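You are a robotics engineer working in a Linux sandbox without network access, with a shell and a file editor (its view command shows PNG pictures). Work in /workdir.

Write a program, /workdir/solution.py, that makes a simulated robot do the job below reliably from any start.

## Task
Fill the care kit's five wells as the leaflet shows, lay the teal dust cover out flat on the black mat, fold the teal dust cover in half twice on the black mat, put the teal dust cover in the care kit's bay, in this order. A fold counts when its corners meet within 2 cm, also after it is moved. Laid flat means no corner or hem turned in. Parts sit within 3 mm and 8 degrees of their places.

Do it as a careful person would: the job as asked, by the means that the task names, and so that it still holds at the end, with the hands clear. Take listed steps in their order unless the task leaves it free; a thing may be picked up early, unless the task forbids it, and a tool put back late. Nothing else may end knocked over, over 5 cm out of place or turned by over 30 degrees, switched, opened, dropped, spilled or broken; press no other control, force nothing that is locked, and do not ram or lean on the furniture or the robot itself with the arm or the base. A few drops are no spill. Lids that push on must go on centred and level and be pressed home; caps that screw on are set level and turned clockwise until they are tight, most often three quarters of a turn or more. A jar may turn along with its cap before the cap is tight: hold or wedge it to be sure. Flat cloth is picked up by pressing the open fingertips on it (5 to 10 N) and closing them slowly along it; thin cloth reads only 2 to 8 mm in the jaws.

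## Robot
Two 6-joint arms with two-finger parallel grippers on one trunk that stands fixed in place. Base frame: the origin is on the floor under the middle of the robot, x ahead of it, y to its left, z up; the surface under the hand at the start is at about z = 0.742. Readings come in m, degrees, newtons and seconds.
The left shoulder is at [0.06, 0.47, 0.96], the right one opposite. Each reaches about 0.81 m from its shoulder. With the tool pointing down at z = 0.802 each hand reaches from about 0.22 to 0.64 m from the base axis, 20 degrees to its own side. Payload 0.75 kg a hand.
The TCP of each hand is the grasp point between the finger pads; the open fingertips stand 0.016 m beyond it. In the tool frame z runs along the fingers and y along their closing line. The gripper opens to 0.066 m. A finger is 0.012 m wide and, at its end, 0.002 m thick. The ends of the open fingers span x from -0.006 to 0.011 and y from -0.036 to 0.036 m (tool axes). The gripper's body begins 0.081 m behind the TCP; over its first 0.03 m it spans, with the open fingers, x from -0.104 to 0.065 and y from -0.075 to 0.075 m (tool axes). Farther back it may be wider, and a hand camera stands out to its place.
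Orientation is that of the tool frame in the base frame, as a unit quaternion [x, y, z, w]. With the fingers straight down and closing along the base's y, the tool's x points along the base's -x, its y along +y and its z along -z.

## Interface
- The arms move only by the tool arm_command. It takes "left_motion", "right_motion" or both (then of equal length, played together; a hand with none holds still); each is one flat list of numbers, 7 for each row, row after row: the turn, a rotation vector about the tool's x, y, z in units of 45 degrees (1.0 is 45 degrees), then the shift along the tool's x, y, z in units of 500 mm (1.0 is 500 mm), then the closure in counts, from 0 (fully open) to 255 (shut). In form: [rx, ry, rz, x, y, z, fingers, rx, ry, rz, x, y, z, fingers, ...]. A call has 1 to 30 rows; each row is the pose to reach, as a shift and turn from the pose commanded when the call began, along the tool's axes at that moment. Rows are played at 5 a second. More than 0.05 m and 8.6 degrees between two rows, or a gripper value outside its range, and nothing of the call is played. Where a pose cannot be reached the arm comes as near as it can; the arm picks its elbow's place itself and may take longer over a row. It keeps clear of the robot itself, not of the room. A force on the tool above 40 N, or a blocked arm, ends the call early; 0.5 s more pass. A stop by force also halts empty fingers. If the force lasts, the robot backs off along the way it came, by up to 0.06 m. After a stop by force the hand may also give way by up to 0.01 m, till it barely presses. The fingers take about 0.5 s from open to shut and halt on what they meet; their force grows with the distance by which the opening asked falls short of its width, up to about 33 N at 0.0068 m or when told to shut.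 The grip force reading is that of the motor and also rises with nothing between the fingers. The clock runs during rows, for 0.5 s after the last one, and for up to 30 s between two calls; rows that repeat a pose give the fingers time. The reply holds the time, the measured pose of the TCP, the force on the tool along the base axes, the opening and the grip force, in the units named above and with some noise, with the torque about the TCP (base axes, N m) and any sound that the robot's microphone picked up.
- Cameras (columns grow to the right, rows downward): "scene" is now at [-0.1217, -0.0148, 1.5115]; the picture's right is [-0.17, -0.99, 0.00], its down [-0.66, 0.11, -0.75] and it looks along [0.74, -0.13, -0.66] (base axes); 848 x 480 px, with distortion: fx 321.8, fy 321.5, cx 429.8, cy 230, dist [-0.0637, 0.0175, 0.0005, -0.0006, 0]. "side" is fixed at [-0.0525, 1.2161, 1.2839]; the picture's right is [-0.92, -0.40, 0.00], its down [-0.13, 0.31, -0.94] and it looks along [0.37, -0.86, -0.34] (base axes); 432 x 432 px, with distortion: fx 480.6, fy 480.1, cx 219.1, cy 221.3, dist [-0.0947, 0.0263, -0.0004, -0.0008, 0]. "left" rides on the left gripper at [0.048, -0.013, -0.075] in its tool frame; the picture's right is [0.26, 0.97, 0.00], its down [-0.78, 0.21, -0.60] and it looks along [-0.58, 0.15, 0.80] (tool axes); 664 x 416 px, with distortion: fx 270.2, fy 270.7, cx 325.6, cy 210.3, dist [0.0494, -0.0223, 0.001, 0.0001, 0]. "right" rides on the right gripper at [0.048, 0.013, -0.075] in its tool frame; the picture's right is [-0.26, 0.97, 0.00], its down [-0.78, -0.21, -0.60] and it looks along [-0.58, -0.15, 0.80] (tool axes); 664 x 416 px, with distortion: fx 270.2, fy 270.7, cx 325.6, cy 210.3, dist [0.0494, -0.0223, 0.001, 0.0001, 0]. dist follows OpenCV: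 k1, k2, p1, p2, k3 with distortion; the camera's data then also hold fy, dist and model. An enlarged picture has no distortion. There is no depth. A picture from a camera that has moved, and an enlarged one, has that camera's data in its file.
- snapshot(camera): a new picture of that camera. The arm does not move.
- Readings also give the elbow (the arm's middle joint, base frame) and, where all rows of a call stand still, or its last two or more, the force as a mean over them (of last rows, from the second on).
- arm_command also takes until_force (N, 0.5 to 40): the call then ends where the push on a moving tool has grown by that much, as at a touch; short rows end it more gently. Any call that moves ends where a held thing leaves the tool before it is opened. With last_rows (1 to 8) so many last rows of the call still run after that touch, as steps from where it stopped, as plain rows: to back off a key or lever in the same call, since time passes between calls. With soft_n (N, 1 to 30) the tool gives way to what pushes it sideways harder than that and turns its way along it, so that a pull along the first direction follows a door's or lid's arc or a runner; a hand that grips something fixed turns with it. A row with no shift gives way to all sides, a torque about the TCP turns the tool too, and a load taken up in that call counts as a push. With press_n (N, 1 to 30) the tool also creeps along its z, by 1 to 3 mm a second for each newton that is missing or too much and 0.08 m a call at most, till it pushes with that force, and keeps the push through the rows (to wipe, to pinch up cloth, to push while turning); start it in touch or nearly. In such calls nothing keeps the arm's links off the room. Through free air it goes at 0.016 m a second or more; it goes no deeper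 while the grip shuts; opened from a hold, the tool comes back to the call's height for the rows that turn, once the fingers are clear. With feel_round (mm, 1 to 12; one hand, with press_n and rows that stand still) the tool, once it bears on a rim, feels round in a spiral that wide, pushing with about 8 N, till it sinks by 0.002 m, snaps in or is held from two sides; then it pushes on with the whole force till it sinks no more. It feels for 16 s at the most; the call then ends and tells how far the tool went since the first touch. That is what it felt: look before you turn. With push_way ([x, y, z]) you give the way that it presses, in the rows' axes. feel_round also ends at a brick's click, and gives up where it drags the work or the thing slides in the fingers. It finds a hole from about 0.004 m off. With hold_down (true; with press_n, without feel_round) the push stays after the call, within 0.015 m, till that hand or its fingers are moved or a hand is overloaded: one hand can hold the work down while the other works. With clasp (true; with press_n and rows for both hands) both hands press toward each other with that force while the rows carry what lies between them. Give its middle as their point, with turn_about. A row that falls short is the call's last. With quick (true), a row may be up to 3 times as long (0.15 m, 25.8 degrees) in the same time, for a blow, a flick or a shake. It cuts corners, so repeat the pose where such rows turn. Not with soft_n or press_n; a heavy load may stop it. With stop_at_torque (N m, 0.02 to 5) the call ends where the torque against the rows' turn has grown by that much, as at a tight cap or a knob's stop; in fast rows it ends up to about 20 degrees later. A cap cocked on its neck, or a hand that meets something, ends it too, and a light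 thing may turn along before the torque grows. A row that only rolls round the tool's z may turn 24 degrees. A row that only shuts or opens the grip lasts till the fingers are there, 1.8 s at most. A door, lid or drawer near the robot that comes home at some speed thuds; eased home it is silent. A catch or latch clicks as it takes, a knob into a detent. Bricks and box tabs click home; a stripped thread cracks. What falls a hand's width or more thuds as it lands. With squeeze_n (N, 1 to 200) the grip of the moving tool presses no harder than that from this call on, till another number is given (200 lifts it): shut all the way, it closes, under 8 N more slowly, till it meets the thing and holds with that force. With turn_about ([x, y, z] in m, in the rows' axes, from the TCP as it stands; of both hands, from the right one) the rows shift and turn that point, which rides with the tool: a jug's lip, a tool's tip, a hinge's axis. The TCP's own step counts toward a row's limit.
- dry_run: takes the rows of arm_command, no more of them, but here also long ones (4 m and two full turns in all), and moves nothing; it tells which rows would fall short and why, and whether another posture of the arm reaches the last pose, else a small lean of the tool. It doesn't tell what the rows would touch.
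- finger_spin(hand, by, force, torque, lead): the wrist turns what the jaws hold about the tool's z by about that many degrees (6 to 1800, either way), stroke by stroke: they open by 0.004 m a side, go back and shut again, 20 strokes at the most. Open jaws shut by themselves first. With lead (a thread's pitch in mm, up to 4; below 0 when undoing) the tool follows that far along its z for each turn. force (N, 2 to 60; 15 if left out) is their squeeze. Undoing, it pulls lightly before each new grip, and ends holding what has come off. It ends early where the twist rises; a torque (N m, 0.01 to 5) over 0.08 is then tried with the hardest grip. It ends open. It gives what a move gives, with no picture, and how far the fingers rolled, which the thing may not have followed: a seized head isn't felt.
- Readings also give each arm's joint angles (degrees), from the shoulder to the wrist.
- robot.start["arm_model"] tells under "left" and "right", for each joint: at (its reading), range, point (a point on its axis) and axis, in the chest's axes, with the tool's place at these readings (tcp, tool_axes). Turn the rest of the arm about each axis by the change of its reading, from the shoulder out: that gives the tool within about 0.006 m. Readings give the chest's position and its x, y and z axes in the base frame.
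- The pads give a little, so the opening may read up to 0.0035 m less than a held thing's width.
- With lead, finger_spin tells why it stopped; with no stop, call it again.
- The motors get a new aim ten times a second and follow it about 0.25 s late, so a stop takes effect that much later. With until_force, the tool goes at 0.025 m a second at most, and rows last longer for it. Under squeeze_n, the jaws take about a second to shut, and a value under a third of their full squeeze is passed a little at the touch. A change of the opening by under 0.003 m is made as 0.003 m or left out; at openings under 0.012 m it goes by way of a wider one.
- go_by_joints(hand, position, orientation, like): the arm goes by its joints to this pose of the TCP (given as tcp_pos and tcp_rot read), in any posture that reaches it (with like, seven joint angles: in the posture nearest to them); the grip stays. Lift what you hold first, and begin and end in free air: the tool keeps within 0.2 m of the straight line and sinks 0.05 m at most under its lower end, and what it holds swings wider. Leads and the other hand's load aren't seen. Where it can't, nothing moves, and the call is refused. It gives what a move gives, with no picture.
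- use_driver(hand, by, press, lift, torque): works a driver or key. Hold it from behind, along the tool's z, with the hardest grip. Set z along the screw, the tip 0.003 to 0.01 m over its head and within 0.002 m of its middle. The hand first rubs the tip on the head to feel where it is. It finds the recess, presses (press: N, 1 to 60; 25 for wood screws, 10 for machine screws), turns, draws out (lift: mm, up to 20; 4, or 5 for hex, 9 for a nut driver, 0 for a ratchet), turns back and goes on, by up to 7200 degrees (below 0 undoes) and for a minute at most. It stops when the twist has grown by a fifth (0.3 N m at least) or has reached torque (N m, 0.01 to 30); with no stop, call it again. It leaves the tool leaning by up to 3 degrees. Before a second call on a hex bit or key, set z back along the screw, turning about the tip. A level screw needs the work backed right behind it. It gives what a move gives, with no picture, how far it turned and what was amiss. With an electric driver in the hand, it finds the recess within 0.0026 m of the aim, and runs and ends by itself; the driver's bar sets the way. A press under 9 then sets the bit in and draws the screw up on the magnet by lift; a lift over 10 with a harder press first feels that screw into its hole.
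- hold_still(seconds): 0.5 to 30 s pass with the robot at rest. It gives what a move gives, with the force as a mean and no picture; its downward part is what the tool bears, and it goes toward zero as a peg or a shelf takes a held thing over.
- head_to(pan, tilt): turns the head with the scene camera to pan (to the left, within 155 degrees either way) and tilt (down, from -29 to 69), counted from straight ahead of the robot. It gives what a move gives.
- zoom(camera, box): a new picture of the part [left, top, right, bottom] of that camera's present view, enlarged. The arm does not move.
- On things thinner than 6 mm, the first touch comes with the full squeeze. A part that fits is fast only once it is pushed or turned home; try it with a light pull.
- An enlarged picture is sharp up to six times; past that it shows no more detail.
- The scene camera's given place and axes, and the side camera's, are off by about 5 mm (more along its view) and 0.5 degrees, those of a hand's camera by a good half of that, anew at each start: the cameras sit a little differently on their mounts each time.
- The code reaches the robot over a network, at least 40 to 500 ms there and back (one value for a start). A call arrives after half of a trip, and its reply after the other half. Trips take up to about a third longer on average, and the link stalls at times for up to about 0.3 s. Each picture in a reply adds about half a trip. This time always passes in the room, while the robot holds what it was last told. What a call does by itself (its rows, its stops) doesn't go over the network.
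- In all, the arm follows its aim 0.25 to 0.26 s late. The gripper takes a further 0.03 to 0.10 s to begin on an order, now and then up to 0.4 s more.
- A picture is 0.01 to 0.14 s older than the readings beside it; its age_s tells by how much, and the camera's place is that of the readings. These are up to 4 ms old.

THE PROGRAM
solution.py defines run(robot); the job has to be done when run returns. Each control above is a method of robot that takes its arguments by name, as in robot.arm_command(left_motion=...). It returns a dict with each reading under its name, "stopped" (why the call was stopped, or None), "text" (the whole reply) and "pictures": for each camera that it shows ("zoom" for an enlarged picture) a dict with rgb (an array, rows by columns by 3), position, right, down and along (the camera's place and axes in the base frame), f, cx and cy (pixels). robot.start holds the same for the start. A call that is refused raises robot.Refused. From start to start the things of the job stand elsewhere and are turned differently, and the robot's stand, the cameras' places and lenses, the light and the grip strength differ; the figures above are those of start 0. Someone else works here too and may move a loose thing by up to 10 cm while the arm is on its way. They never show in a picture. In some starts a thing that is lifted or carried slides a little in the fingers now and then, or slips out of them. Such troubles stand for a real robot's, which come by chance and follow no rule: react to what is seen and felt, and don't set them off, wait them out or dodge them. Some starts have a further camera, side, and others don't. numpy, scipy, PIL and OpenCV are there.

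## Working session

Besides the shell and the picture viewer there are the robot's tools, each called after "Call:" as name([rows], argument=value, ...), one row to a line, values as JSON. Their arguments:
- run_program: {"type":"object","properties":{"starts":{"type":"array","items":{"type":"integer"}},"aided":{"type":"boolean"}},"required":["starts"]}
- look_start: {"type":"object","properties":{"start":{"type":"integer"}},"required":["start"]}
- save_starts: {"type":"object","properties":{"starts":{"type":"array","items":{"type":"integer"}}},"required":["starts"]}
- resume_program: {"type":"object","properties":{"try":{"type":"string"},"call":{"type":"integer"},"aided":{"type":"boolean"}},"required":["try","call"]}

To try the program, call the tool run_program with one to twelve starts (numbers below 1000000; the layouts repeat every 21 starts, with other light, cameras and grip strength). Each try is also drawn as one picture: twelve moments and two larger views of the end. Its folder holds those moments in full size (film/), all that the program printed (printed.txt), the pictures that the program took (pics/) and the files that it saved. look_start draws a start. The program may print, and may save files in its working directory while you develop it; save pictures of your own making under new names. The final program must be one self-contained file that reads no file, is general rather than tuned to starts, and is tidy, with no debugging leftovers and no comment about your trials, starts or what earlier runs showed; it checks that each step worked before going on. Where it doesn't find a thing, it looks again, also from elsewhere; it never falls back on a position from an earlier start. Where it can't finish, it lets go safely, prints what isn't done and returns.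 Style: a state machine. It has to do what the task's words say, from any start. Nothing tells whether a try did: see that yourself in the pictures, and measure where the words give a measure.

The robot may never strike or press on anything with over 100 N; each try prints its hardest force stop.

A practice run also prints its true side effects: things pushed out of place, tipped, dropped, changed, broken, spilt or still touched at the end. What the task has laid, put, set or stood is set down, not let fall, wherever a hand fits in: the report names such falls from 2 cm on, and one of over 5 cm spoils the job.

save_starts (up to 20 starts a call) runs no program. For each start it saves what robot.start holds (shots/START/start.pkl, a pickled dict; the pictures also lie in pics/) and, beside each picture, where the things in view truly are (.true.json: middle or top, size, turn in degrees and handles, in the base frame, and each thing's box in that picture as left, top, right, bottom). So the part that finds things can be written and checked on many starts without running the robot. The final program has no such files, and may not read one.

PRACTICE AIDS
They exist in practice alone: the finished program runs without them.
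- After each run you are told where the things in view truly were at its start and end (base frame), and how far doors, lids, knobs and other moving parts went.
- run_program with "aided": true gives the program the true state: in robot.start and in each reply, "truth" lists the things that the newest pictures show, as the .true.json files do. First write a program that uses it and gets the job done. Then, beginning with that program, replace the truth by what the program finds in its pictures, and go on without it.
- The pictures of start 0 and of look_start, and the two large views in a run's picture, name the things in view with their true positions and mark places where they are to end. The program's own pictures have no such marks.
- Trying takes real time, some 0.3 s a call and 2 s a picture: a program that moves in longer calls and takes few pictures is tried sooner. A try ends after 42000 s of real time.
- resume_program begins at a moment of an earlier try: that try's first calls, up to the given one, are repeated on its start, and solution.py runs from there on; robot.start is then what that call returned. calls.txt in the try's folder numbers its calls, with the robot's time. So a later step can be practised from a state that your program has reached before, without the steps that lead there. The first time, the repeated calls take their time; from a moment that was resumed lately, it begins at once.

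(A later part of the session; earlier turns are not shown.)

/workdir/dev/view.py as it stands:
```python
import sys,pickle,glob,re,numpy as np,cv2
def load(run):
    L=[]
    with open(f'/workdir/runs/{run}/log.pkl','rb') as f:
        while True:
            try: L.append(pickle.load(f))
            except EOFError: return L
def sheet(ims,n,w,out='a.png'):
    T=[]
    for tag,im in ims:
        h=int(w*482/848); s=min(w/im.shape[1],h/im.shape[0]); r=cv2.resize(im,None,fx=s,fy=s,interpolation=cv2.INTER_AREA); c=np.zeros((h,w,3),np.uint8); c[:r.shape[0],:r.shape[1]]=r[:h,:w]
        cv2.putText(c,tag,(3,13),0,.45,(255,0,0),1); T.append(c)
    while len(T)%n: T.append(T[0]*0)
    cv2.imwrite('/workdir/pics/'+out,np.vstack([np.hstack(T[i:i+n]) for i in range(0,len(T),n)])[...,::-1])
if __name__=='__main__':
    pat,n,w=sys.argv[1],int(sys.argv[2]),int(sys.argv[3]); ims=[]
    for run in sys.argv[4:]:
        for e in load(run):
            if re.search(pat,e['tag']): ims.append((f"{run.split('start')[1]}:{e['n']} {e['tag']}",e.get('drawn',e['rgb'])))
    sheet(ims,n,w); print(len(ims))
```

```bash
cd /workdir/dev; sed -n 300,395p p8_job.py; cat p7_pinch.py
```

```text
        rig, load, name = self.rig, self.load, self.move.name
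        rig.move({name: [load.arm.pose]})
        rig.send({name: [np.r_[load.arm.aim, load.arm.grip]] * 3}, press_n=9, feel_round=4, push_way=(-load.axis).tolist())
        load.arm.aim, load.arm.adrift = load.arm.q - load.arm.play(load.arm.q)[0], True
        hook("felt", self)
        return not load.review(rig.look(name)) and load.place.foot[2] < WELL_Z - 0.003

    def insert(self):
        """Lowers the container into its well, feeling for it if it meets the rim, and presses it home."""
        rig, number, load, name = self.rig, self.number, self.load, self.move.name
        for height, rows in ((0.015, 3), (0.007, 2)):
            self.lower(self.kit.seat(number, WELL_Z + height), rows)
        rig.settle({name: load.pose_for(self.kit.seat(number, WELL_Z + 0.005), self.move.put)}, 0.0008, 2)
        blocked = any(self.lower(self.kit.seat(number, WELL_Z - depth), 2) > 0.0027 for depth in (0.0, 0.0035, 0.008))
        if not blocked or self.feel_for_well():
            for depth in (0.002, 0.005):
                if self.lower(Place(at(load.place.foot, FLOOR_Z - depth), UP), 3) > 0.002:
                    break
            camera = rig.look(name)
            hook("home", self, camera)
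            if not load.review(camera) and load.place.foot[2] < FLOOR_Z + 0.012:
                self.places[number] = self.kit.seat(number)
                self.packed.add(number)
                self.release(clear_opening(load.item, True))
                self.blocks = self.around(None) + [self.kit.block]
                return "next_item"
        self.tries[number] += 1
        if self.tries[number] >= 7:
            raise Trouble(f"the {load.item.name} does not go into its well")
        return "deliver"

    def recover_item(self):
        """Puts back what the hand still holds, and starts on the container afresh."""
        if self.load is not None and self.load.held():
            place = self.places[self.number]
            self.bring(Place(place.foot + 0.02 * UP, place.axis), self.move.take)
            self.move = self.move._replace(goal=place, put=self.move.take, packs=False)
            self.set_down()
        elif self.load is not None:
            self.release(clear_opening(self.load.item))
            self.rig.wait(2.0)
        return "next_item"

    # ------------------------------------------------------------ spreading the cloth

    def see_cloth(self, tag):
        for grow in ((0.04, 0.08), (0.2, 0.45)):
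            camera = self.rig.enlarge(at(self.mat.place((MAT_HALF + grow) * [[-1, -1], [1, -1], [1, 1], [-1, 1]]), MAT_Z))
            self.cloth = find_cloth(camera)
            hook("see", self, camera, tag)
            if self.cloth is not None and (self.holder or not self.cloth.cut_off):
                break
        if self.cloth is None:
            raise Trouble("the dust cover is not in sight")
        return self.cloth

    def lies_flat(self, cloth):
        corners = cloth.corners()
        sides = length(corners - np.roll(corners, -1, 0)) - np.tile(CLOTH, 2)
        print("flat?", round(cloth.area / CLOTH.prod(), 3), sides.round(3), abs(self.mat.local(corners)).max(0).round(3))
        return cloth.area > 0.95 * CLOTH.prod() and abs(sides).max() < 0.02 and (abs(self.mat.local(corners)) < MAT_HALF).all()

    def inspect(self):
        self.holder = None
        self.park()
        cloth = self.see_cloth("inspect")
        if self.lies_flat(cloth):
            print("the dust cover lies flat")
            return "fold_once"
        hems = cloth.long_hems()
        print("hems", [round(hem[0], 2) for hem in hems])
        for doubt, *tips in hems:
            if doubt < 1.5 and self.lays < 4:
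                pinches = self.plan_pair(cloth, tips)
                if pinches:
                    self.lays += 1
                    return "lay_flat" if self.take(pinches) else "inspect"
        self.lays = 0
        return "pick_up"

    def plan_pair(self, cloth, tips):
        """Pinches for the left and the right hand at these two tips, or None."""
        pinches = {}
        for name, tip in zip(HANDS, tips):
            pinches[name] = plan_tip_pinch(self.rig[name], cloth, tip, self.blocks)
        if None in pinches.values():
            return None
        gap = between_hands(*(plan.pose() for plan in pinches.values()))
        return pinches if gap > 0.02 else None

    def take(self, pinches):
        """Pinches the cloth; unless every hand gets hold of it, they all put it down again."""
        if len(pinch(self.rig, pinches, self.blocks)) == len(pinches):
            self.missed = []
            return True
        print("a pinch missed the dust cover")

# ---------------------------------------------------------------- handling the cloth

STIFFNESS = np.array([340.0, 340.0, 340.0, 100.0, 100.0, 100.0])  # N m a radian, for each joint
PRESS = 7.0
LAYER = 0.002


class Slip(Trouble):
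    """What a hand held has left it."""


class Pinch:
    """Where and how a hand pinches cloth.

    layers counts the cloth under the finger on the tool's -y and +y side; still is the side (-1 or 1) whose
    finger stays put while the other sweeps, or 0 if both move.
    """

    def __init__(self, point, azimuth, tilt, opening, layers, still=0, cost=0.0):
        self.point, self.azimuth, self.tilt, self.opening = np.array(point[:2], float), azimuth, tilt, opening
        self.layers, self.still, self.cost = layers, still, cost
        self.base = MAT_Z

    def pose(self, rise=0.0, opening=None):
        """The tool's pose once the jaws have closed to this opening."""
        opening = max(self.opening if opening is None else opening, 2 * LAYER * max(*self.layers, 1))
        low, high = (max(LAYER * count - 0.001, 0.0006) for count in self.layers)
        bank = float(np.clip((high - low) / opening, -0.12, 0.12))
        centre = self.point + self.still * way(self.azimuth + 90) * (self.opening - opening) / 2
        level = (low + high) / 2 + self.still * (high - low - bank * opening) / 2
        level += 0.005 * abs(math.sin(math.radians(self.tilt)))
        return tip_pose(at(centre, self.base + level + rise), attitude(self.azimuth, self.tilt, math.degrees(bank)))

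    def shut(self):
        """Where the fingers meet."""
        return self.point + self.still * way(self.azimuth + 90) * self.opening / 2


def azimuth_of(axes):
    return heading(axes[:, 1]) - 90


def upright(arm, tip, azimuth):
    """The pose with the fingers' ends at tip, as upright as the reach and as near the azimuth as the wrist allows."""
    bearing = arm.bearing(tip)
    return leaned(arm, np.asarray(tip, float), attitude(bearing + np.clip(wrap(azimuth - bearing), -120, 120)))


def pinch_options(arm, point, jaw_way, opening, layers, still, blocks, cost=0.0):
    """The ways, best first, in which the arm can pinch with jaws that close along jaw_way."""
    options = []
    for flip in (1, -1):
        azimuth = jaw_way - 90 * flip
        swing = wrap(azimuth - arm.bearing(point))
        for tilt in (-40, -34, -28, -20, -10, 0, 10, 20, 28, 34, 40) if abs(swing) < 145 else ():
            plan = Pinch(point, azimuth, tilt, opening, layers[::flip], still * flip)
            stretch = [arm.stretch(*plan.pose(0.0, width)) for width in (opening, 0.0)]
            plan.cost = cost + (tilt / 25) ** 2 + (swing / 80) ** 2 + max(0, max(stretch) - 0.57) * 80
            if min(stretch) > 0.24 and max(stretch) < 0.588:
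                options.append(plan)
    for plan in sorted(options, key=lambda plan: plan.cost):
        if hand_gap(plan.pose(), opening, blocks) > 0.005:
            q = arm.posture(*plan.pose())
            if q is not None and abs(q[5]) < 2.6 and q[4] > 0.3 and forearm_gap(arm, q, blocks) > 0.01:
                yield plan


def plan_pinch(arm, outline, spot, jaw_way, blocks, weight=1.0):
    """The best way for this arm to pinch the cloth at the spot, with jaws closing about along jaw_way; or None."""
    plans = []
    for off in sorted(range(-60, 61, 10), key=abs):
        cost = weight * (off / 20) ** 2
        if all(cost < plan.cost for plan in plans):
            point, opening = outline.bite(spot, jaw_way + off, 0.056)
            layers = (outline.inside(point + np.outer([-1, 1], way(jaw_way + off)) * opening / 2) > 0).astype(int)
            plans += itertools.islice(pinch_options(arm, point, jaw_way + off, opening, layers, layers[1] - layers[0],
                                                    blocks, cost), 1)
    return min(plans, key=lambda plan: plan.cost, default=None)


def plan_tip_pinch(arm, outline, tip, blocks):
    """A pinch astride a pointed tip, or across the edge of a blunt one."""
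    pointed = tip.angle < 118
    spot = tip.point + tip.inward * (0.022 if tip.angle < 85 else 0.016)
    return plan_pinch(arm, outline, spot, heading(tip.inward) + 90 * pointed, blocks, weight=1.0 if pointed else 0.3)


def holds(arm):
    return arm.grip > 250 and arm.opening > 0.0003


def pressed(rig, postures, openings, forces):
    """Rows that follow the postures while the jaws change and the fingertips press down with these forces."""
    tracks = {}
    for name, track in postures.items():
        tracks[name] = rig.aims(name, track, openings.get(name))
        for row, q, force in zip(tracks[name], track[1:], np.linspace(*forces, len(track))[1:]):
            pos, _, points, ways = rig[name].chain(q)
            row[:6] -= force * Arm.jacobian(pos, points, ways)[2] / STIFFNESS
    return tracks


def touch_down(rig, poses, force):
    """Lowers the fingertips to these poses and presses; returns the postures at which they touch."""
    descent = rig.trace({name: [pose] for name, pose in poses.items()}, 0.035, 36)
    tracks = pressed(rig, descent, {}, (0.0, 0.0))
    for name, track in tracks.items():
        pos, _, points, ways = rig[name].chain(descent[name][-1])
        track.append(track[-1] - np.r_[force * Arm.jacobian(pos, points, ways)[2] / STIFFNESS, 0])
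    rig.send(tracks)
    return {name: track[-1] for name, track in descent.items()}


def pinch(rig, plans, blocks):
    """Presses the open fingertips down, closes them slowly and lifts a little; returns the hands that hold cloth."""
    travel(rig, {name: plan.pose(0.035) for name, plan in plans.items()}, blocks,
           {name: plan.opening for name, plan in plans.items()})
    return pinch_here(rig, plans)


def pinch_here(rig, plans):
    hook("hover", rig, plans)
    postures = {name: [q] for name, q in touch_down(rig, {name: plan.pose() for name, plan in plans.items()}, PRESS).items()}
    hook("down", rig, plans)
    for share in np.linspace(1, 0, 17)[1:]:
        for name, plan in plans.items():
            q = rig[name].solve(*plan.pose(0.0, share * plan.opening), postures[name][-1])
            postures[name].append(postures[name][-1] if q is None else q)
    tracks = pressed(rig, postures, dict.fromkeys(plans, 0.0), (PRESS, 0.7 * PRESS))
    while tracks and not rig.send(tracks):
        done = max(int(min(np.interp(-rig[name].opening, [-plan.opening, 0], [0, 16]) for name, plan in plans.items())),
                   20 - len(next(iter(tracks.values()))))
        tracks = {name: track[done - 16:] for name, track in tracks.items()} if done < 16 else None
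    hook("shut", rig, plans)
    rig.jaws(plans, 0.0)
    for _ in range(3):
        if rig.move({name: [plan.pose(0.035, 0.0)] for name, plan in plans.items()}, speed=0.05, opening=0.0):
            break
    hook("lift", rig, plans)
    return [name for name in plans if holds(rig[name])]


def carry_along(rig, postures):
    """Moves hands that hold something, and goes on after a stop as long as they still hold it."""
    for _ in range(4):
        arrived = rig.follow(postures)
        if not all(holds(rig[name]) for name in postures):
            raise Slip("the load slipped out of the fingers")
        if arrived:
            return
        done = int(np.argmin(sum(length(np.array(track) - rig[name].q) for name, track in postures.items())))
        postures = {name: [rig[name].q] + track[min(done + 1, len(track) - 1):] for name, track in postures.items()}
    raise Trouble(f"the hand keeps being stopped: {rig.stopped}")


def carry(rig, paths, speed=0.13):
    carry_along(rig, rig.trace(paths, speed, 36))


def held_path(rig, pinches, steps):
    """Poses that carry what these pinches hold, taut and as one piece, through steps of (place, rise, turn)."""
    poses = {name: plan.pose(0.0, 0.0) for name, plan in pinches.items()}
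    tips = {name: pos + axes @ TIP for name, (pos, axes) in poses.items()}
    middle, paths = np.mean(list(tips.values()), 0), {}
    for name, (_, axes) in poses.items():
        offset = tips[name] - middle + 0.0013 * unit(tips[name] - middle)
        turns = [rot(UP * math.radians(turn)) for *_, turn in steps]
        paths[name] = [leaned(rig[name], at(place, middle[2] + rise) + turn @ offset, turn @ axes, 0.585)
                       for (place, rise, _), turn in zip(steps, turns)]
    return paths


def let_go(rig, aways, opening=0.03):
    """Opens the jaws, each toward the given direction while its other finger stays put, and lifts them clear."""
    starts = {}
    for name, away in aways.items():
        axes = rig[name].pose[1]
        shift = axes[:, 1] * float(np.clip(3 * (at(away, 0.0) @ axes[:, 1]), -1, 1)) * opening / 2
        starts[name] = rig[name].tip + at(shift, max(shift[2], 0.0) + 0.001), axes
    rig.move({name: [leaned(rig[name], tip, axes, 0.588)] for name, (tip, axes) in starts.items()}, 0.02, opening=opening)
    rig.move({name: [leaned(rig[name], tip + at(aways[name] * out, up), axes, 0.588) for out, up in ((0.004, 0.025), (0.01, 0.06))]
              for name, (tip, axes) in starts.items()}, speed=0.08, opening=opening)
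```

Call:
resume_program(try="039_start10", call=62, aided=true)

```text
start 10: the program ran to its end; ended at 206 s after 24 calls; force stops 0; side effects: none; picture: runs/041_start10/film.png
truly, at the start (base frame, m): small grease tub middle [0.395, 0.421, 0.764], turned -59.0 degrees; oil dropper bottle middle [0.548, 0.208, 0.789], turned -84.0 degrees; spare tap tube middle [0.321, 0.266, 0.784], turned -54.0 degrees; push grease gun middle [0.402, 0.249, 0.789], turned 126.0 degrees; fuse vial middle [0.3, 0.203, 0.768], turned -14.0 degrees; teal dust cover middle [0.534, -0.094, 0.767], its own corners [[0.539, -0.053, 0.748], [0.649, -0.088, 0.743], [0.49, -0.056, 0.779], [0.368, -0.116, 0.743]], 20% lying open; black mat top [0.48, -0.08, 0.742], turned -90.0 degrees; care kit's bay top [0.515, -0.475, 0.744], turned -90.0 degrees; care kit case middle [0.482, -0.475, 0.757], turned -90.0 degrees
truly, at the end (base frame, m): small grease tub middle [0.395, 0.421, 0.764], turned -59.0 degrees; oil dropper bottle middle [0.541, 0.218, 0.789], turned -85.0 degrees; spare tap tube middle [0.321, 0.266, 0.784], turned -54.0 degrees; push grease gun middle [0.402, 0.249, 0.789], turned 126.0 degrees; fuse vial middle [0.3, 0.203, 0.768], turned -14.0 degrees; teal dust cover middle [0.418, 0.053, 0.751], its own corners [[0.486, 0.124, 0.743], [0.482, 0.12, 0.755], [0.413, 0.165, 0.743], [0.449, 0.169, 0.743]], 25% lying open; black mat top [0.48, -0.08, 0.742], turned -90.0 degrees; care kit's bay top [0.515, -0.475, 0.744], turned -90.0 degrees; care kit case middle [0.482, -0.475, 0.757], turned -90.0 degrees
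```

```bash
cd /workdir; d=$(ls -d runs/*|tail -1); grep -v "off \[" $d/out.txt | cut -c1-260; cd dev; python3 view.py '.*' 3 650 $(basename $d)
```

```text
resumed from (np.float64(0.00029999999999996696), '/workdir/runs/039_start10/ckpt_62.pkl')
SEE strip 69 open 0.49 top 0.762 [[0.488, 0.125, 0.743], [0.48, 0.126, 0.761], [0.482, -0.309, 0.761], [0.481, -0.313, 0.743]] sides [0.02  0.435 0.018 0.438] diag [0.434 0.439] area 0.0695
G strip     n69 t167 top 0.762 rel [[5, 218, 1], [-3, 219, 19], [-1, -216, 19], [-2, -220, 1]] max 439 plan 439 sides [ 20 435  18 438] w [49.6, 49.6]
   rect (array([ 0.4171, -0.0891]), array([-0.0082,  1.    ]), array([0.1693, 0.4444]))
  PINCH right cost 2.41 [ 0.3454 -0.2729] w 0.050 az -90 tilt 0 (0, 2) 1
radius 0.18468400239944463
G above     n77 t189 top 0.923 rel [[20, -22, 1], [14, -27, 19], [-27, 24, 63], [-8, 24, 38]] max 90 plan 66 sides [20 79 31 65] w [49.6, 2.0]
G foot      n80 t192 top 0.875 rel [[28, -21, 1], [25, -25, 10], [-44, 22, 6], [-11, 25, 1]] max 84 plan 84 sides [10 84 34 60] w [49.6, 2.0]
G down      n81 t195 top 0.786 rel [[29, -20, 1], [25, -24, 14], [-45, 20, 1], [-8, 24, 1]] max 84 plan 84 sides [14 84 37 57] w [49.6, 2.0]
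G rough     n85 t205 top 0.788 rel [[28, -21, 1], [24, -25, 13], [-45, 20, 1], [-9, 24, 1]] max 84 plan 84 sides [13 83 36 58] w [49.6, 44.5]
G roughc    n86 t205 top 0.788 rel [[28, -21, 1], [24, -25, 13], [-45, 20, 1], [-9, 24, 1]] max 84 plan 84 sides [13 83 36 58] w [49.6, 44.5]
CKPT 86
6
```

View /workdir/pics/a.png

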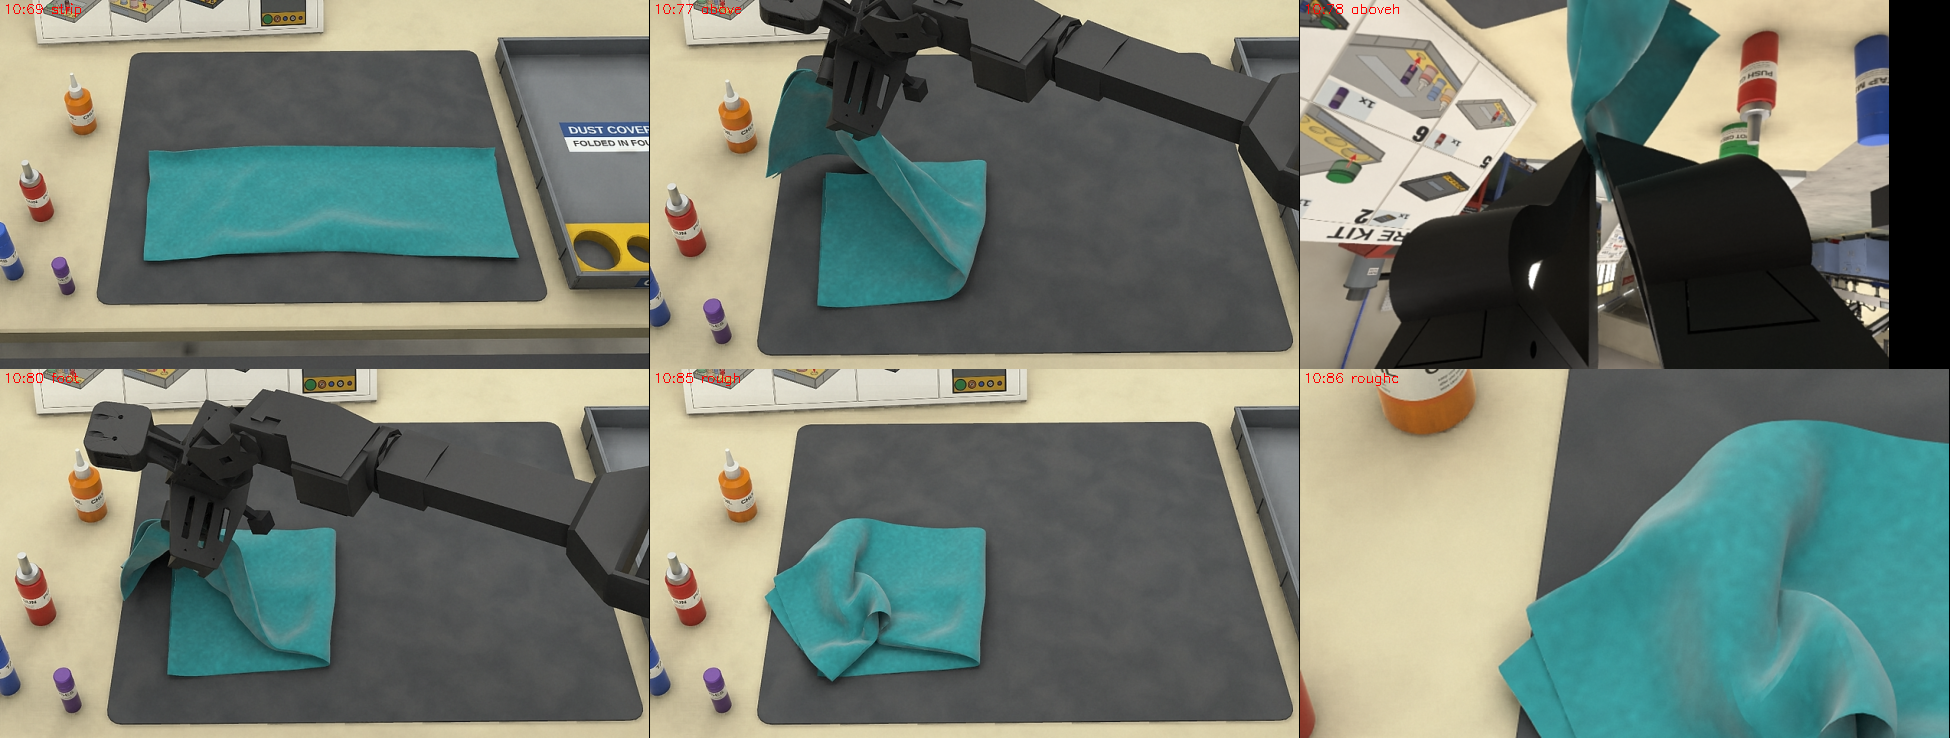

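```bash
cd /workdir
for s in 0 10 13 2; do echo "== $s"; grep -E '^G |PINCH|shut|lift' runs/039_start$s/out.txt | tail -32 | cut -c1-170 | grep -E '^G '; done; grep -E '^G ' runs/038*/out.txt | cut -c1-170; cat dev/devkit.py | head -120
```

```text
== 0
G ridge     n119 t316 top 0.793 rel [[132, 226, 7], [-135, 209, 1], [-131, -225, 1], [134, -210, 18]] max 522 plan 522 sides [268 434 266 436] w [2.1, 2.1]
G hanging   n122 t321 top 0.920 rel [[6, 210, 8], [-13, 216, 41], [-7, -209, 25], [15, -218, 35]] max 434 plan 434 sides [ 38 424  26 429] w [2.1, 2.1]
G laid      n123 t325 top 0.766 rel [[22, 215, 4], [-14, 220, 3], [-1, -214, 5], [-6, -221, 19]] max 441 plan 441 sides [ 36 434  16 437] w [2.3, 2.1]
G strip     n127 t334 top 0.759 rel [[22, 215, 6], [-14, 219, 3], [-1, -214, 5], [-5, -221, 17]] max 440 plan 440 sides [ 36 433  14 437] w [49.8, 50.4]
G turned    n135 t356 top 0.787 rel [[12, 2, 3], [-4, 2, 9], [-3, 3, 3], [-3, -6, 7]] max 17 plan 17 sides [17  6 10 17] w [2.1, 50.4]
G rough     n139 t366 top 0.775 rel [[12, 1, 4], [-5, 2, 10], [-4, 2, 3], [-4, -6, 7]] max 18 plan 17 sides [18  7  9 18] w [45.1, 50.4]
G scooped   n146 t380 top 0.810 rel [[10, 1, 7], [-10, 3, 10], [-1, 2, 3], [1, -6, 8]] max 20 plan 20 sides [20 11 10 11] w [2.7, 3.2]
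G hanging   n149 t386 top 0.931 rel [[4, -4, 17], [2, -1, 45], [-7, 6, 16], [2, 0, 15]] max 31 plan 15 sides [28 31 11  5] w [2.7, 3.2]
G laid      n150 t390 top 0.786 rel [[7, 0, 9], [-16, -8, 10], [2, 6, 3], [7, 3, 8]] max 25 plan 25 sides [24 23  8  3] w [2.7, 2.9]
G packet    n154 t400 top 0.773 rel [[7, 0, 9], [-16, -8, 10], [2, 5, 3], [7, 3, 8]] max 26 plan 25 sides [24 23  7  3] w [50.4, 50.0]
G over bay  n163 t427 top 1.013 rel [[-1, -2, 50], [3, 16, 74], [0, -9, 60], [-4, -6, 53]] max 31 plan 25 sides [30 29  9  6] w [50.4, 3.4]
G laid      n164 t432 top 0.793 rel [[-20, 1, 6], [-2, 21, 7], [27, -17, 18], [-7, -6, 8]] max 52 plan 50 sides [27 49 37 15] w [50.4, 3.4]
G bay       n168 t440 top 0.779 rel [[-20, 1, 5], [-2, 21, 7], [28, -18, 18], [-6, -6, 8]] max 53 plan 52 sides [27 50 37 16] w [50.4, 39.9]
== 10
G ridge     n56 t140 top 0.790 rel [[-128, 222, 3], [136, 214, 19], [130, -220, 9], [-136, -215, 11]] max 512 plan 512 sides [265 434 266 437] w [2.4, 2.4]
G hanging   n59 t145 top 0.917 rel [[-10, 216, 20], [28, 216, 30], [3, -214, 19], [-22, -218, 23]] max 437 plan 437 sides [ 39 432  25 433] w [2.4, 2.4]
G laid      n60 t150 top 0.763 rel [[6, 218, 1], [-2, 219, 19], [-1, -216, 19], [-1, -220, 1]] max 439 plan 439 sides [ 20 435  18 438] w [2.4, 2.4]
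G strip     n68 t164 top 0.762 rel [[5, 218, 1], [-3, 219, 19], [-1, -216, 19], [-2, -220, 1]] max 439 plan 439 sides [ 20 435  18 438] w [49.6, 49.6]
G turned    n75 t186 top 0.782 rel [[1, 14, 1], [-3, 12, 11], [-15, 2, 10], [17, -28, 11]] max 47 plan 46 sides [11 16 43 47] w [49.6, 2.0]
G rough     n79 t196 top 0.770 rel [[0, 14, 1], [-3, 12, 11], [-14, 2, 10], [17, -28, 10]] max 47 plan 46 sides [11 16 43 47] w [49.6, 45.6]
G scooped   n87 t219 top 0.805 rel [[-1, 15, 1], [-2, 10, 14], [-13, 0, 12], [16, -26, 13]] max 46 plan 44 sides [14 15 39 46] w [3.7, 3.1]
G hanging   n90 t224 top 0.924 rel [[-25, 1, 12], [5, 0, 18], [7, 6, 35], [12, -7, 19]] max 41 plan 39 sides [32 18 21 39] w [3.7, 3.1]
G laid      n91 t229 top 0.788 rel [[3, 4, 1], [3, -1, 9], [-11, 8, 8], [4, -10, 12]] max 24 plan 23 sides [ 9 17 24 18] w [3.7, 3.1]
G packet    n99 t243 top 0.772 rel [[3, 3, 1], [3, -2, 9], [-12, 8, 8], [4, -10, 12]] max 24 plan 24 sides [ 9 18 24 17] w [49.6, 50.3]
G over bay  n108 t269 top 1.009 rel [[18, -3, 44], [1, -1, 48], [-9, -1, 50], [-10, 4, 66]] max 36 plan 29 sides [18 10 17 36] w [49.6, 3.1]
G laid      n109 t275 top 0.785 rel [[8, 7, 3], [-4, -3, 4], [-10, -6, 9], [7, 2, 11]] max 22 plan 22 sides [15  8 18  9] w [49.6, 3.1]
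G bay       n113 t285 top 0.788 rel [[8, 7, 3], [-5, -3, 4], [-10, -5, 9], [7, 2, 11]] max 22 plan 21 sides [16  7 18  9] w [49.6, 40.5]
== 13
G ridge     n84 t216 top 0.794 rel [[-130, -224, 1], [128, -211, 23], [135, 220, 10], [-132, 214, 1]] max 517 plan 517 sides [259 431 267 438] w [2.3, 2.3]
G hanging   n87 t221 top 0.921 rel [[-7, -219, 25], [20, -211, 43], [-2, 216, 24], [-12, 215, 24]] max 435 plan 435 sides [ 33 428  11 434] w [2.3, 2.3]
G laid      n88 t225 top 0.767 rel [[2, -221, 4], [-9, -213, 25], [4, 218, 15], [3, 216, 10]] max 438 plan 438 sides [ 25 430   5 436] w [2.3, 2.3]
G strip     n92 t234 top 0.766 rel [[2, -220, 5], [-8, -213, 24], [4, 218, 15], [3, 216, 10]] max 438 plan 438 sides [ 23 431   5 436] w [49.9, 50.4]
G turned    n100 t256 top 0.777 rel [[-2, -25, 2], [-2, -20, 15], [-5, 10, 6], [9, 35, 1]] max 61 plan 61 sides [14 31 29 61] w [2.6, 50.4]
G rough     n104 t265 top 0.769 rel [[-2, -25, 1], [-1, -21, 13], [-5, 10, 6], [9, 35, 1]] max 61 plan 61 sides [13 32 29 61] w [44.7, 50.4]
G scooped   n111 t280 top 0.797 rel [[-1, -22, 3], [0, -16, 16], [-8, 7, 6], [10, 32, 1]] max 55 plan 55 sides [14 26 31 55] w [2.1, 3.4]
G hanging   n114 t285 top 0.918 rel [[0, -4, 22], [10, -1, 33], [4, -7, 47], [-14, 12, 18]] max 39 plan 27 sides [15 16 39 22] w [2.1, 3.4]
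G laid      n115 t289 top 0.775 rel [[5, -2, 4], [0, -7, 17], [-12, -16, 13], [6, 25, 1]] max 46 plan 45 sides [15 16 46 27] w [2.1, 3.1]
G packet    n119 t298 top 0.763 rel [[5, -2, 3], [1, -7, 17], [-12, -16, 13], [6, 25, 1]] max 46 plan 45 sides [15 16 46 27] w [49.7, 50.4]
G over bay  n129 t325 top 1.003 rel [[0, -6, 36], [-3, 8, 46], [6, 12, 44], [-2, -14, 81]] max 46 plan 27 sides [17 10 46 46] w [49.7, 3.6]
G laid      n130 t330 top 0.786 rel [[-2, -15, 6], [-5, 1, 17], [-16, 22, 11], [22, -6, 10]] max 46 plan 46 sides [20 24 46 25] w [49.7, 3.6]
G bay       n134 t338 top 0.781 rel [[-1, -15, 6], [-4, 1, 17], [-16, 22, 11], [22, -6, 10]] max 47 plan 47 sides [20 25 47 25] w [49.7, 40.0]
== 2
G ridge     n76 t190 top 0.791 rel [[-138, -216, 3], [129, -211, 13], [135, 224, 4], [-125, 202, 9]] max 518 plan 518 sides [267 435 261 418] w [2.5, 2.5]
G hanging   n79 t196 top 0.918 rel [[-4, -214, 21], [12, -209, 28], [13, 221, 20], [-22, 203, 33]] max 435 plan 435 sides [ 18 430  41 418] w [2.5, 2.5]
G laid      n80 t201 top 0.764 rel [[2, -215, 2], [-2, -210, 16], [7, 220, 17], [-6, 204, 1]] max 435 plan 435 sides [ 15 430  26 419] w [2.5, 2.5]
G strip     n88 t216 top 0.759 rel [[1, -215, 2], [-2, -210, 16], [7, 220, 17], [-7, 204, 1]] max 435 plan 435 sides [ 15 430  27 419] w [50.5, 50.0]
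G turned    n96 t239 top 0.777 rel [[19, -7, 6], [-5, -16, 6], [-2, 18, 16], [-13, 6, 1]] max 36 plan 34 sides [25 36 22 34] w [50.5, 2.5]
G rough     n100 t248 top 0.774 rel [[19, -7, 6], [-5, -16, 6], [-2, 17, 16], [-13, 5, 1]] max 35 plan 34 sides [26 35 22 35] w [50.5, 45.0]
G scooped   n107 t265 top 0.802 rel [[15, -1, 7], [-6, -14, 6], [1, 14, 16], [-11, 2, 1]] max 31 plan 29 sides [25 31 23 27] w [11.8, 11.0]
G hanging   n110 t271 top 0.918 rel [[44, 35, 16], [32, 35, 27], [-39, -30, 27], [-39, -40, 4]] max 113 plan 112 sides [ 16  96  25 113] w [11.8, 9.5]
G laid      n111 t276 top 0.778 rel [[25, 32, 3], [11, 44, 1], [-29, -30, 9], [-7, -46, 2]] max 91 plan 91 sides [19 84 28 83] w [11.8, 9.5]
G packet    n115 t286 top 0.778 rel [[25, 32, 2], [10, 43, 1], [-28, -30, 8], [-6, -46, 2]] max 90 plan 90 sides [19 83 28 84] w [49.8, 50.3]
G over bay  n124 t313 top 1.009 rel [[-28, 8, 63], [-26, -4, 44], [24, 36, 104], [32, -40, 82]] max 88 plan 77 sides [23 88 80 79] w [49.8, 3.5]
G laid      n125 t319 top 0.786 rel [[-44, 8, 3], [-42, -16, 3], [26, 52, 3], [60, -46, 5]] max 117 plan 117 sides [ 24  96 104 117] w [49.8, 3.5]
G bay       n129 t329 top 0.773 rel [[-44, 8, 3], [-43, -16, 3], [26, 52, 3], [60, -46, 5]] max 117 plan 117 sides [ 24  97 104 117] w [49.8, 39.8]

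# ================= DEV
import pickle, time, os, json, io, glob
np.set_printoptions(precision=4,suppress=True,linewidth=200)
class Spy:
    def __init__(s,robot): s._r=robot; s.start=robot.start; s.Refused=robot.Refused; s.n=0; s.truth=robot.start.get('truth'); s.t=robot.start.get('t',0); s.last=robot.start
    def __getattr__(s,k):
        f=getattr(s._r,k)
        def g(**kw):
            s.n+=1; r=f(**kw)
            if r.get('truth'): s.truth=r['truth']
            if 't' in r: s.t=r['t']; s.last=r
            if r.get('stopped'): print('   [stopped]',s.n,r['stopped'])
            for key in r:
                if 'short' in key or 'sound' in key or 'hear' in key: print('   [reply]',s.n,key,r[key])
            return r
        return g
    def thing(s,n):
        for t in s.truth or []:
            if n in t['name']: return t
LOG=[]
def keep(job,cam,tag,**kw):
    d=dict(cam.__dict__); d.update(tag=tag,n=job.rig.robot.n,truth=job.rig.robot.truth,poses={h:(*job.rig[h].pose,job.rig[h].opening) for h in HANDS},**kw)
    with open('log.pkl','ab') as f: pickle.dump(d,f)
    return cam
def start_key(robot):
    s=robot.start['pictures']['scene']; return '%.1f_%.1f_%.1f'%(s['f'],s['cx'],s['cy'])
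def ckpt(job,**kw):
    rig=job.rig; spy=rig.robot; rig.robot=None; head=rig.head
    if head is not None: rig.head=copy.copy(head); rig.head.rgb=None
    with open('ckpt_%d.pkl'%spy.n,'wb') as f: pickle.dump(dict(key=np.r_[spy.t,spy.last['left_tcp_pos'],spy.last['right_tcp_pos']],n=spy.n,blob=dumps(job),kw=kw),f)
    rig.robot=spy; rig.head=head
class _P(pickle.Pickler):
    def persistent_id(s,o):
        if isinstance(o,type) and globals().get(o.__name__) is o and o.__module__==Job.__module__: return o.__name__
class _U(pickle.Unpickler):
    def persistent_load(s,n): return globals()[n]
def dumps(o):
    b=io.BytesIO(); _P(b,protocol=2).dump(o); return b.getvalue()
def loads(b): return _U(io.BytesIO(b)).load()
def resumed(robot):
    st=robot.start; key=np.r_[st['t'],st['left_tcp_pos'],st['right_tcp_pos']]; best=None
    for fn in glob.glob('/workdir/runs/*/ckpt_*.pkl'):
        d=pickle.load(open(fn,'rb')); e=abs(d['key']-key)@np.r_[.01,np.ones(6)]
        if best is None or e<best[0]: best=e,fn,d
    print('resumed from',best[:2]); job=loads(best[2]['blob']); spy=Spy(robot); spy.n=best[2]['n']; job.rig.robot=spy; job.rig.note(dict(st,stopped=None)); job.kw=best[2]['kw']
    return spy,job,job.rig
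def use_cal(job,fn):
    d=pickle.load(open(fn,'rb')); rig=job.rig
    for h in HANDS: rig[h].fit=d[h]
    job.mat=Mat(*d['mat']); rig.head_turn,rig.head_shift=d['head']; rig.look('scene')
def quick_setup(robot):
    if robot.start['t']>0: return resumed(robot)
    spy=Spy(robot); job=Job(spy); rig=job.rig; fn='/workdir/dev/cache/cal_%s.pkl'%start_key(robot)
    job.survey()
    if os.path.exists(fn): use_cal(job,fn)
    else:
        job.calibrate(); d={h:rig[h].fit for h in HANDS}; d['mat']=(job.mat.centre,job.mat.turn); d['head']=(rig.head_turn,rig.head_shift)
        pickle.dump(d,open('cal_%s.pkl'%start_key(robot),'wb'))
    return spy,job,rig
def dev_blocks(job):
    c=job.mat.centre; job.kit=Kit([.3285,c[1]-.395],0)
    return [job.kit.block]+[block_of(ITEMS[k],job.kit.seat(k)) for k in range(5)]+[Block(c+[.33,0.03],.85,half=(.1,.25)),Block(c+[.37,0.03],1.01,half=(.08,.25))]
def gaps(job,tag):
    t=job.rig.robot.thing('cover')
    if t is None: return print(tag,'no truth')
    C=np.array(t['own_corners']); D=length(C[:,None]-C[None]); P=length(C[:,None,:2]-C[None,:,:2])
    print('G %-9s n%d t%.0f top %.3f rel %s max %.0f plan %.0f sides %s w %s'%(tag,job.rig.robot.n,job.rig.robot.t,t['top_z'],np.round((C-np.r_[C[:,:2].mean(0),MAT_Z])*1e3).astype(int).tolist(),D.max()*1e3,P.max()*1e3,np.round(length(C-np.roll(C,-1,0))*1e3).astype(int),[round(job.rig[h].opening*1e3,1) for h in HANDS]))
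def own(spy): return np.array(spy.thing('cover')['own_corners'])
def status(rig,h,goal=None,tag=''):
    a=rig[h]; p,R=a.pose
    print('%s n%d t%.1f %s tip'%(tag,rig.robot.n,rig.robot.t,h[0]),a.tip,'' if goal is None else 'err %s %s dq %s'%(((p-goal[0])*1e3).round(1),np.degrees(rotvec(R@goal[1].T)).round(1),np.degrees(a.q-a.solve(*goal,a.q)).round(2)),'F',a.force,'w',a.opening,lean(rig,h))

import builtins
def print(*a,**k):
    with open('out.txt','a') as f: builtins.print(*a,**k,file=f)
def cover(spy):
    t=spy.thing('cover')
    return None if t is None else 'open %.2f top %.3f corners %s'%(t['lies_open'],t['top_z'],t['own_corners'])
_send=Rig.send
def _logged_send(self,tracks,**o):
    ok=_send(self,tracks,**o)
    with open('joints.pkl','ab') as f:
        pickle.dump(dict(n=self.robot.n,ok=ok,moved=list(tracks),**{h:(self[h].aim.copy(),self[h].q.copy(),self[h].force,np.array(self.robot.last[h+'_torque']),self[h].adrift,self[h].jacobian(*[self[h].chain(self[h].q)[i] for i in (0,2,3)]),self[h].load(*[self[h].chain(self[h].q)[i] for i in (0,2,3)])) for h in HANDS}),f)
    return ok
Rig.send=_logged_send
def variant(tag):
    for k in range(100):
        try: os.mkdir('/workdir/dev/cache/var_%s_%d'%(tag,k)); return k
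        except FileExistsError: pass
def lean(rig,h): R=rig[h].pose[1]; return 'bank %.2f tilt %.2f'%(np.degrees(np.arcsin(R[2,1])),np.degrees(np.arcsin(R[2,0])))
def corners_txt(spy):
    t=spy.thing('cover')
    if t is None: return None
    C=np.array(t['own_corners']); return 'open %.2f top %.3f %s sides %s diag %s'%(t['lies_open'],t['top_z'],C.tolist(),length(C-np.roll(C,-1,0)).round(3),length(C[:2]-C[2:]).round(3))
PICS={'hover':False,'down':False,'lift':True}
def item_truth(spy,k):
    t=spy.thing(('tub','bottle','tap tube','gun','vial')[k] if k else 'grease tub'); return t and (t['centre'],t['tilt'])
def in_hand(job):
    t=item_truth(job.rig.robot,job.number); l=job.load
    return t and 'true-believed %s tilt %s believed %.1f'%(((np.array(t[0])-middle_of(l.item,l.place))*1e3).round(0),t[1],np.degrees(np.arccos(min(1,l.place.axis[2]))))
def hook(kind,*a):
    if kind=='kit': job,cam,sh=a; keep(job,cam,'kit'); print('  kit',job.kit.centre,round(job.kit.turn,2),sh.round(2),'true bay',(job.rig.robot.thing('bay') or {}).get('top'))
    elif kind=='left': keep(a[0],a[1],'left')
    elif kind=='seated' and (length(a[2])>.004 or a[3]<.38): job,k,d,sh=a; print('  seated?',k,(d*1e3).round(1),round(sh,2),item_truth(job.rig.robot,k))
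    elif kind=='found':
        job,k,f=a
        if job.places[k].axis[2]<.99 or max(x[0] for x in f)<1.5: print('  found',k,[round(x[0],2) for x in f],job.places[k],item_truth(job.rig.robot,k))
    elif kind=='plan': v=a[0].move; print('  PLAN',a[0].number,v.name,'packs' if v.packs else v.goal,'lean %.0f az %.0f > %.0f'%(np.degrees(np.arccos(min(1,-v.take[2,2]))),azimuth_of(v.take),azimuth_of(v.put)))
    elif kind=='grasp': job,cam,p,q,sh=a; keep(job,cam,'grasp%d%s'%(job.number,job.move.name[0])); print('  hover shift',((q.foot-p.foot)*1e3).round(1),'share %.2f'%sh,q.axis,item_truth(job.rig.robot,job.number))
    elif kind=='at': job,pose=a; print('  at err',((job.load.arm.pose[0]-pose[0])*1e3).round(1),'hold',job.load.foot,job.load.axis)
    elif kind=='over': job,cam=a; keep(job,cam,'over%d%s'%(job.number,job.move.name[0]),load=tuple(job.load.place)); print('  over w %.4f'%job.load.arm.opening,in_hand(job))
    elif kind=='review': l,m,f,sw=a; print('  review match %.2f slide %.1f swing %d'%(m,(f-l.foot)@l.axis*1e3,sw))
    elif kind in('held','home'):
        job=a[0]; cam=a[1]; keep(job,cam,'%s%d%s'%(kind,job.number,job.move.name[0]),load=tuple(job.load.place)); print('  ',kind,in_hand(job))
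    elif kind=='astray': rig,h,q=a; print('  ASTRAY',h,np.degrees(rig[h].q-q).round(1))
    elif kind=='wells': job,k,sh=a; print('  wells',((k.seat(job.number).foot-job.kit.seat(job.number).foot)*1e3).round(1),round(k.turn-job.kit.turn,2),sh.round(2))
    elif kind=='lowered': job,p=a; l=job.load; print('  lowered %.3f err'%p.foot[2],((l.place.foot-p.foot)*1e3).round(1),'tilt',np.degrees(l.place.axis[:2]).round(1),'F',l.arm.force,'w',l.arm.opening)
    elif kind=='felt': print('  FELT',in_hand(a[0]))
    elif kind in('hover','down','shut','lift'):
```

```bash
cd /workdir/dev; python3 view.py 'strip|rough' 4 480 039_start0 039_start10 039_start13 039_start2
```

```text
8
```

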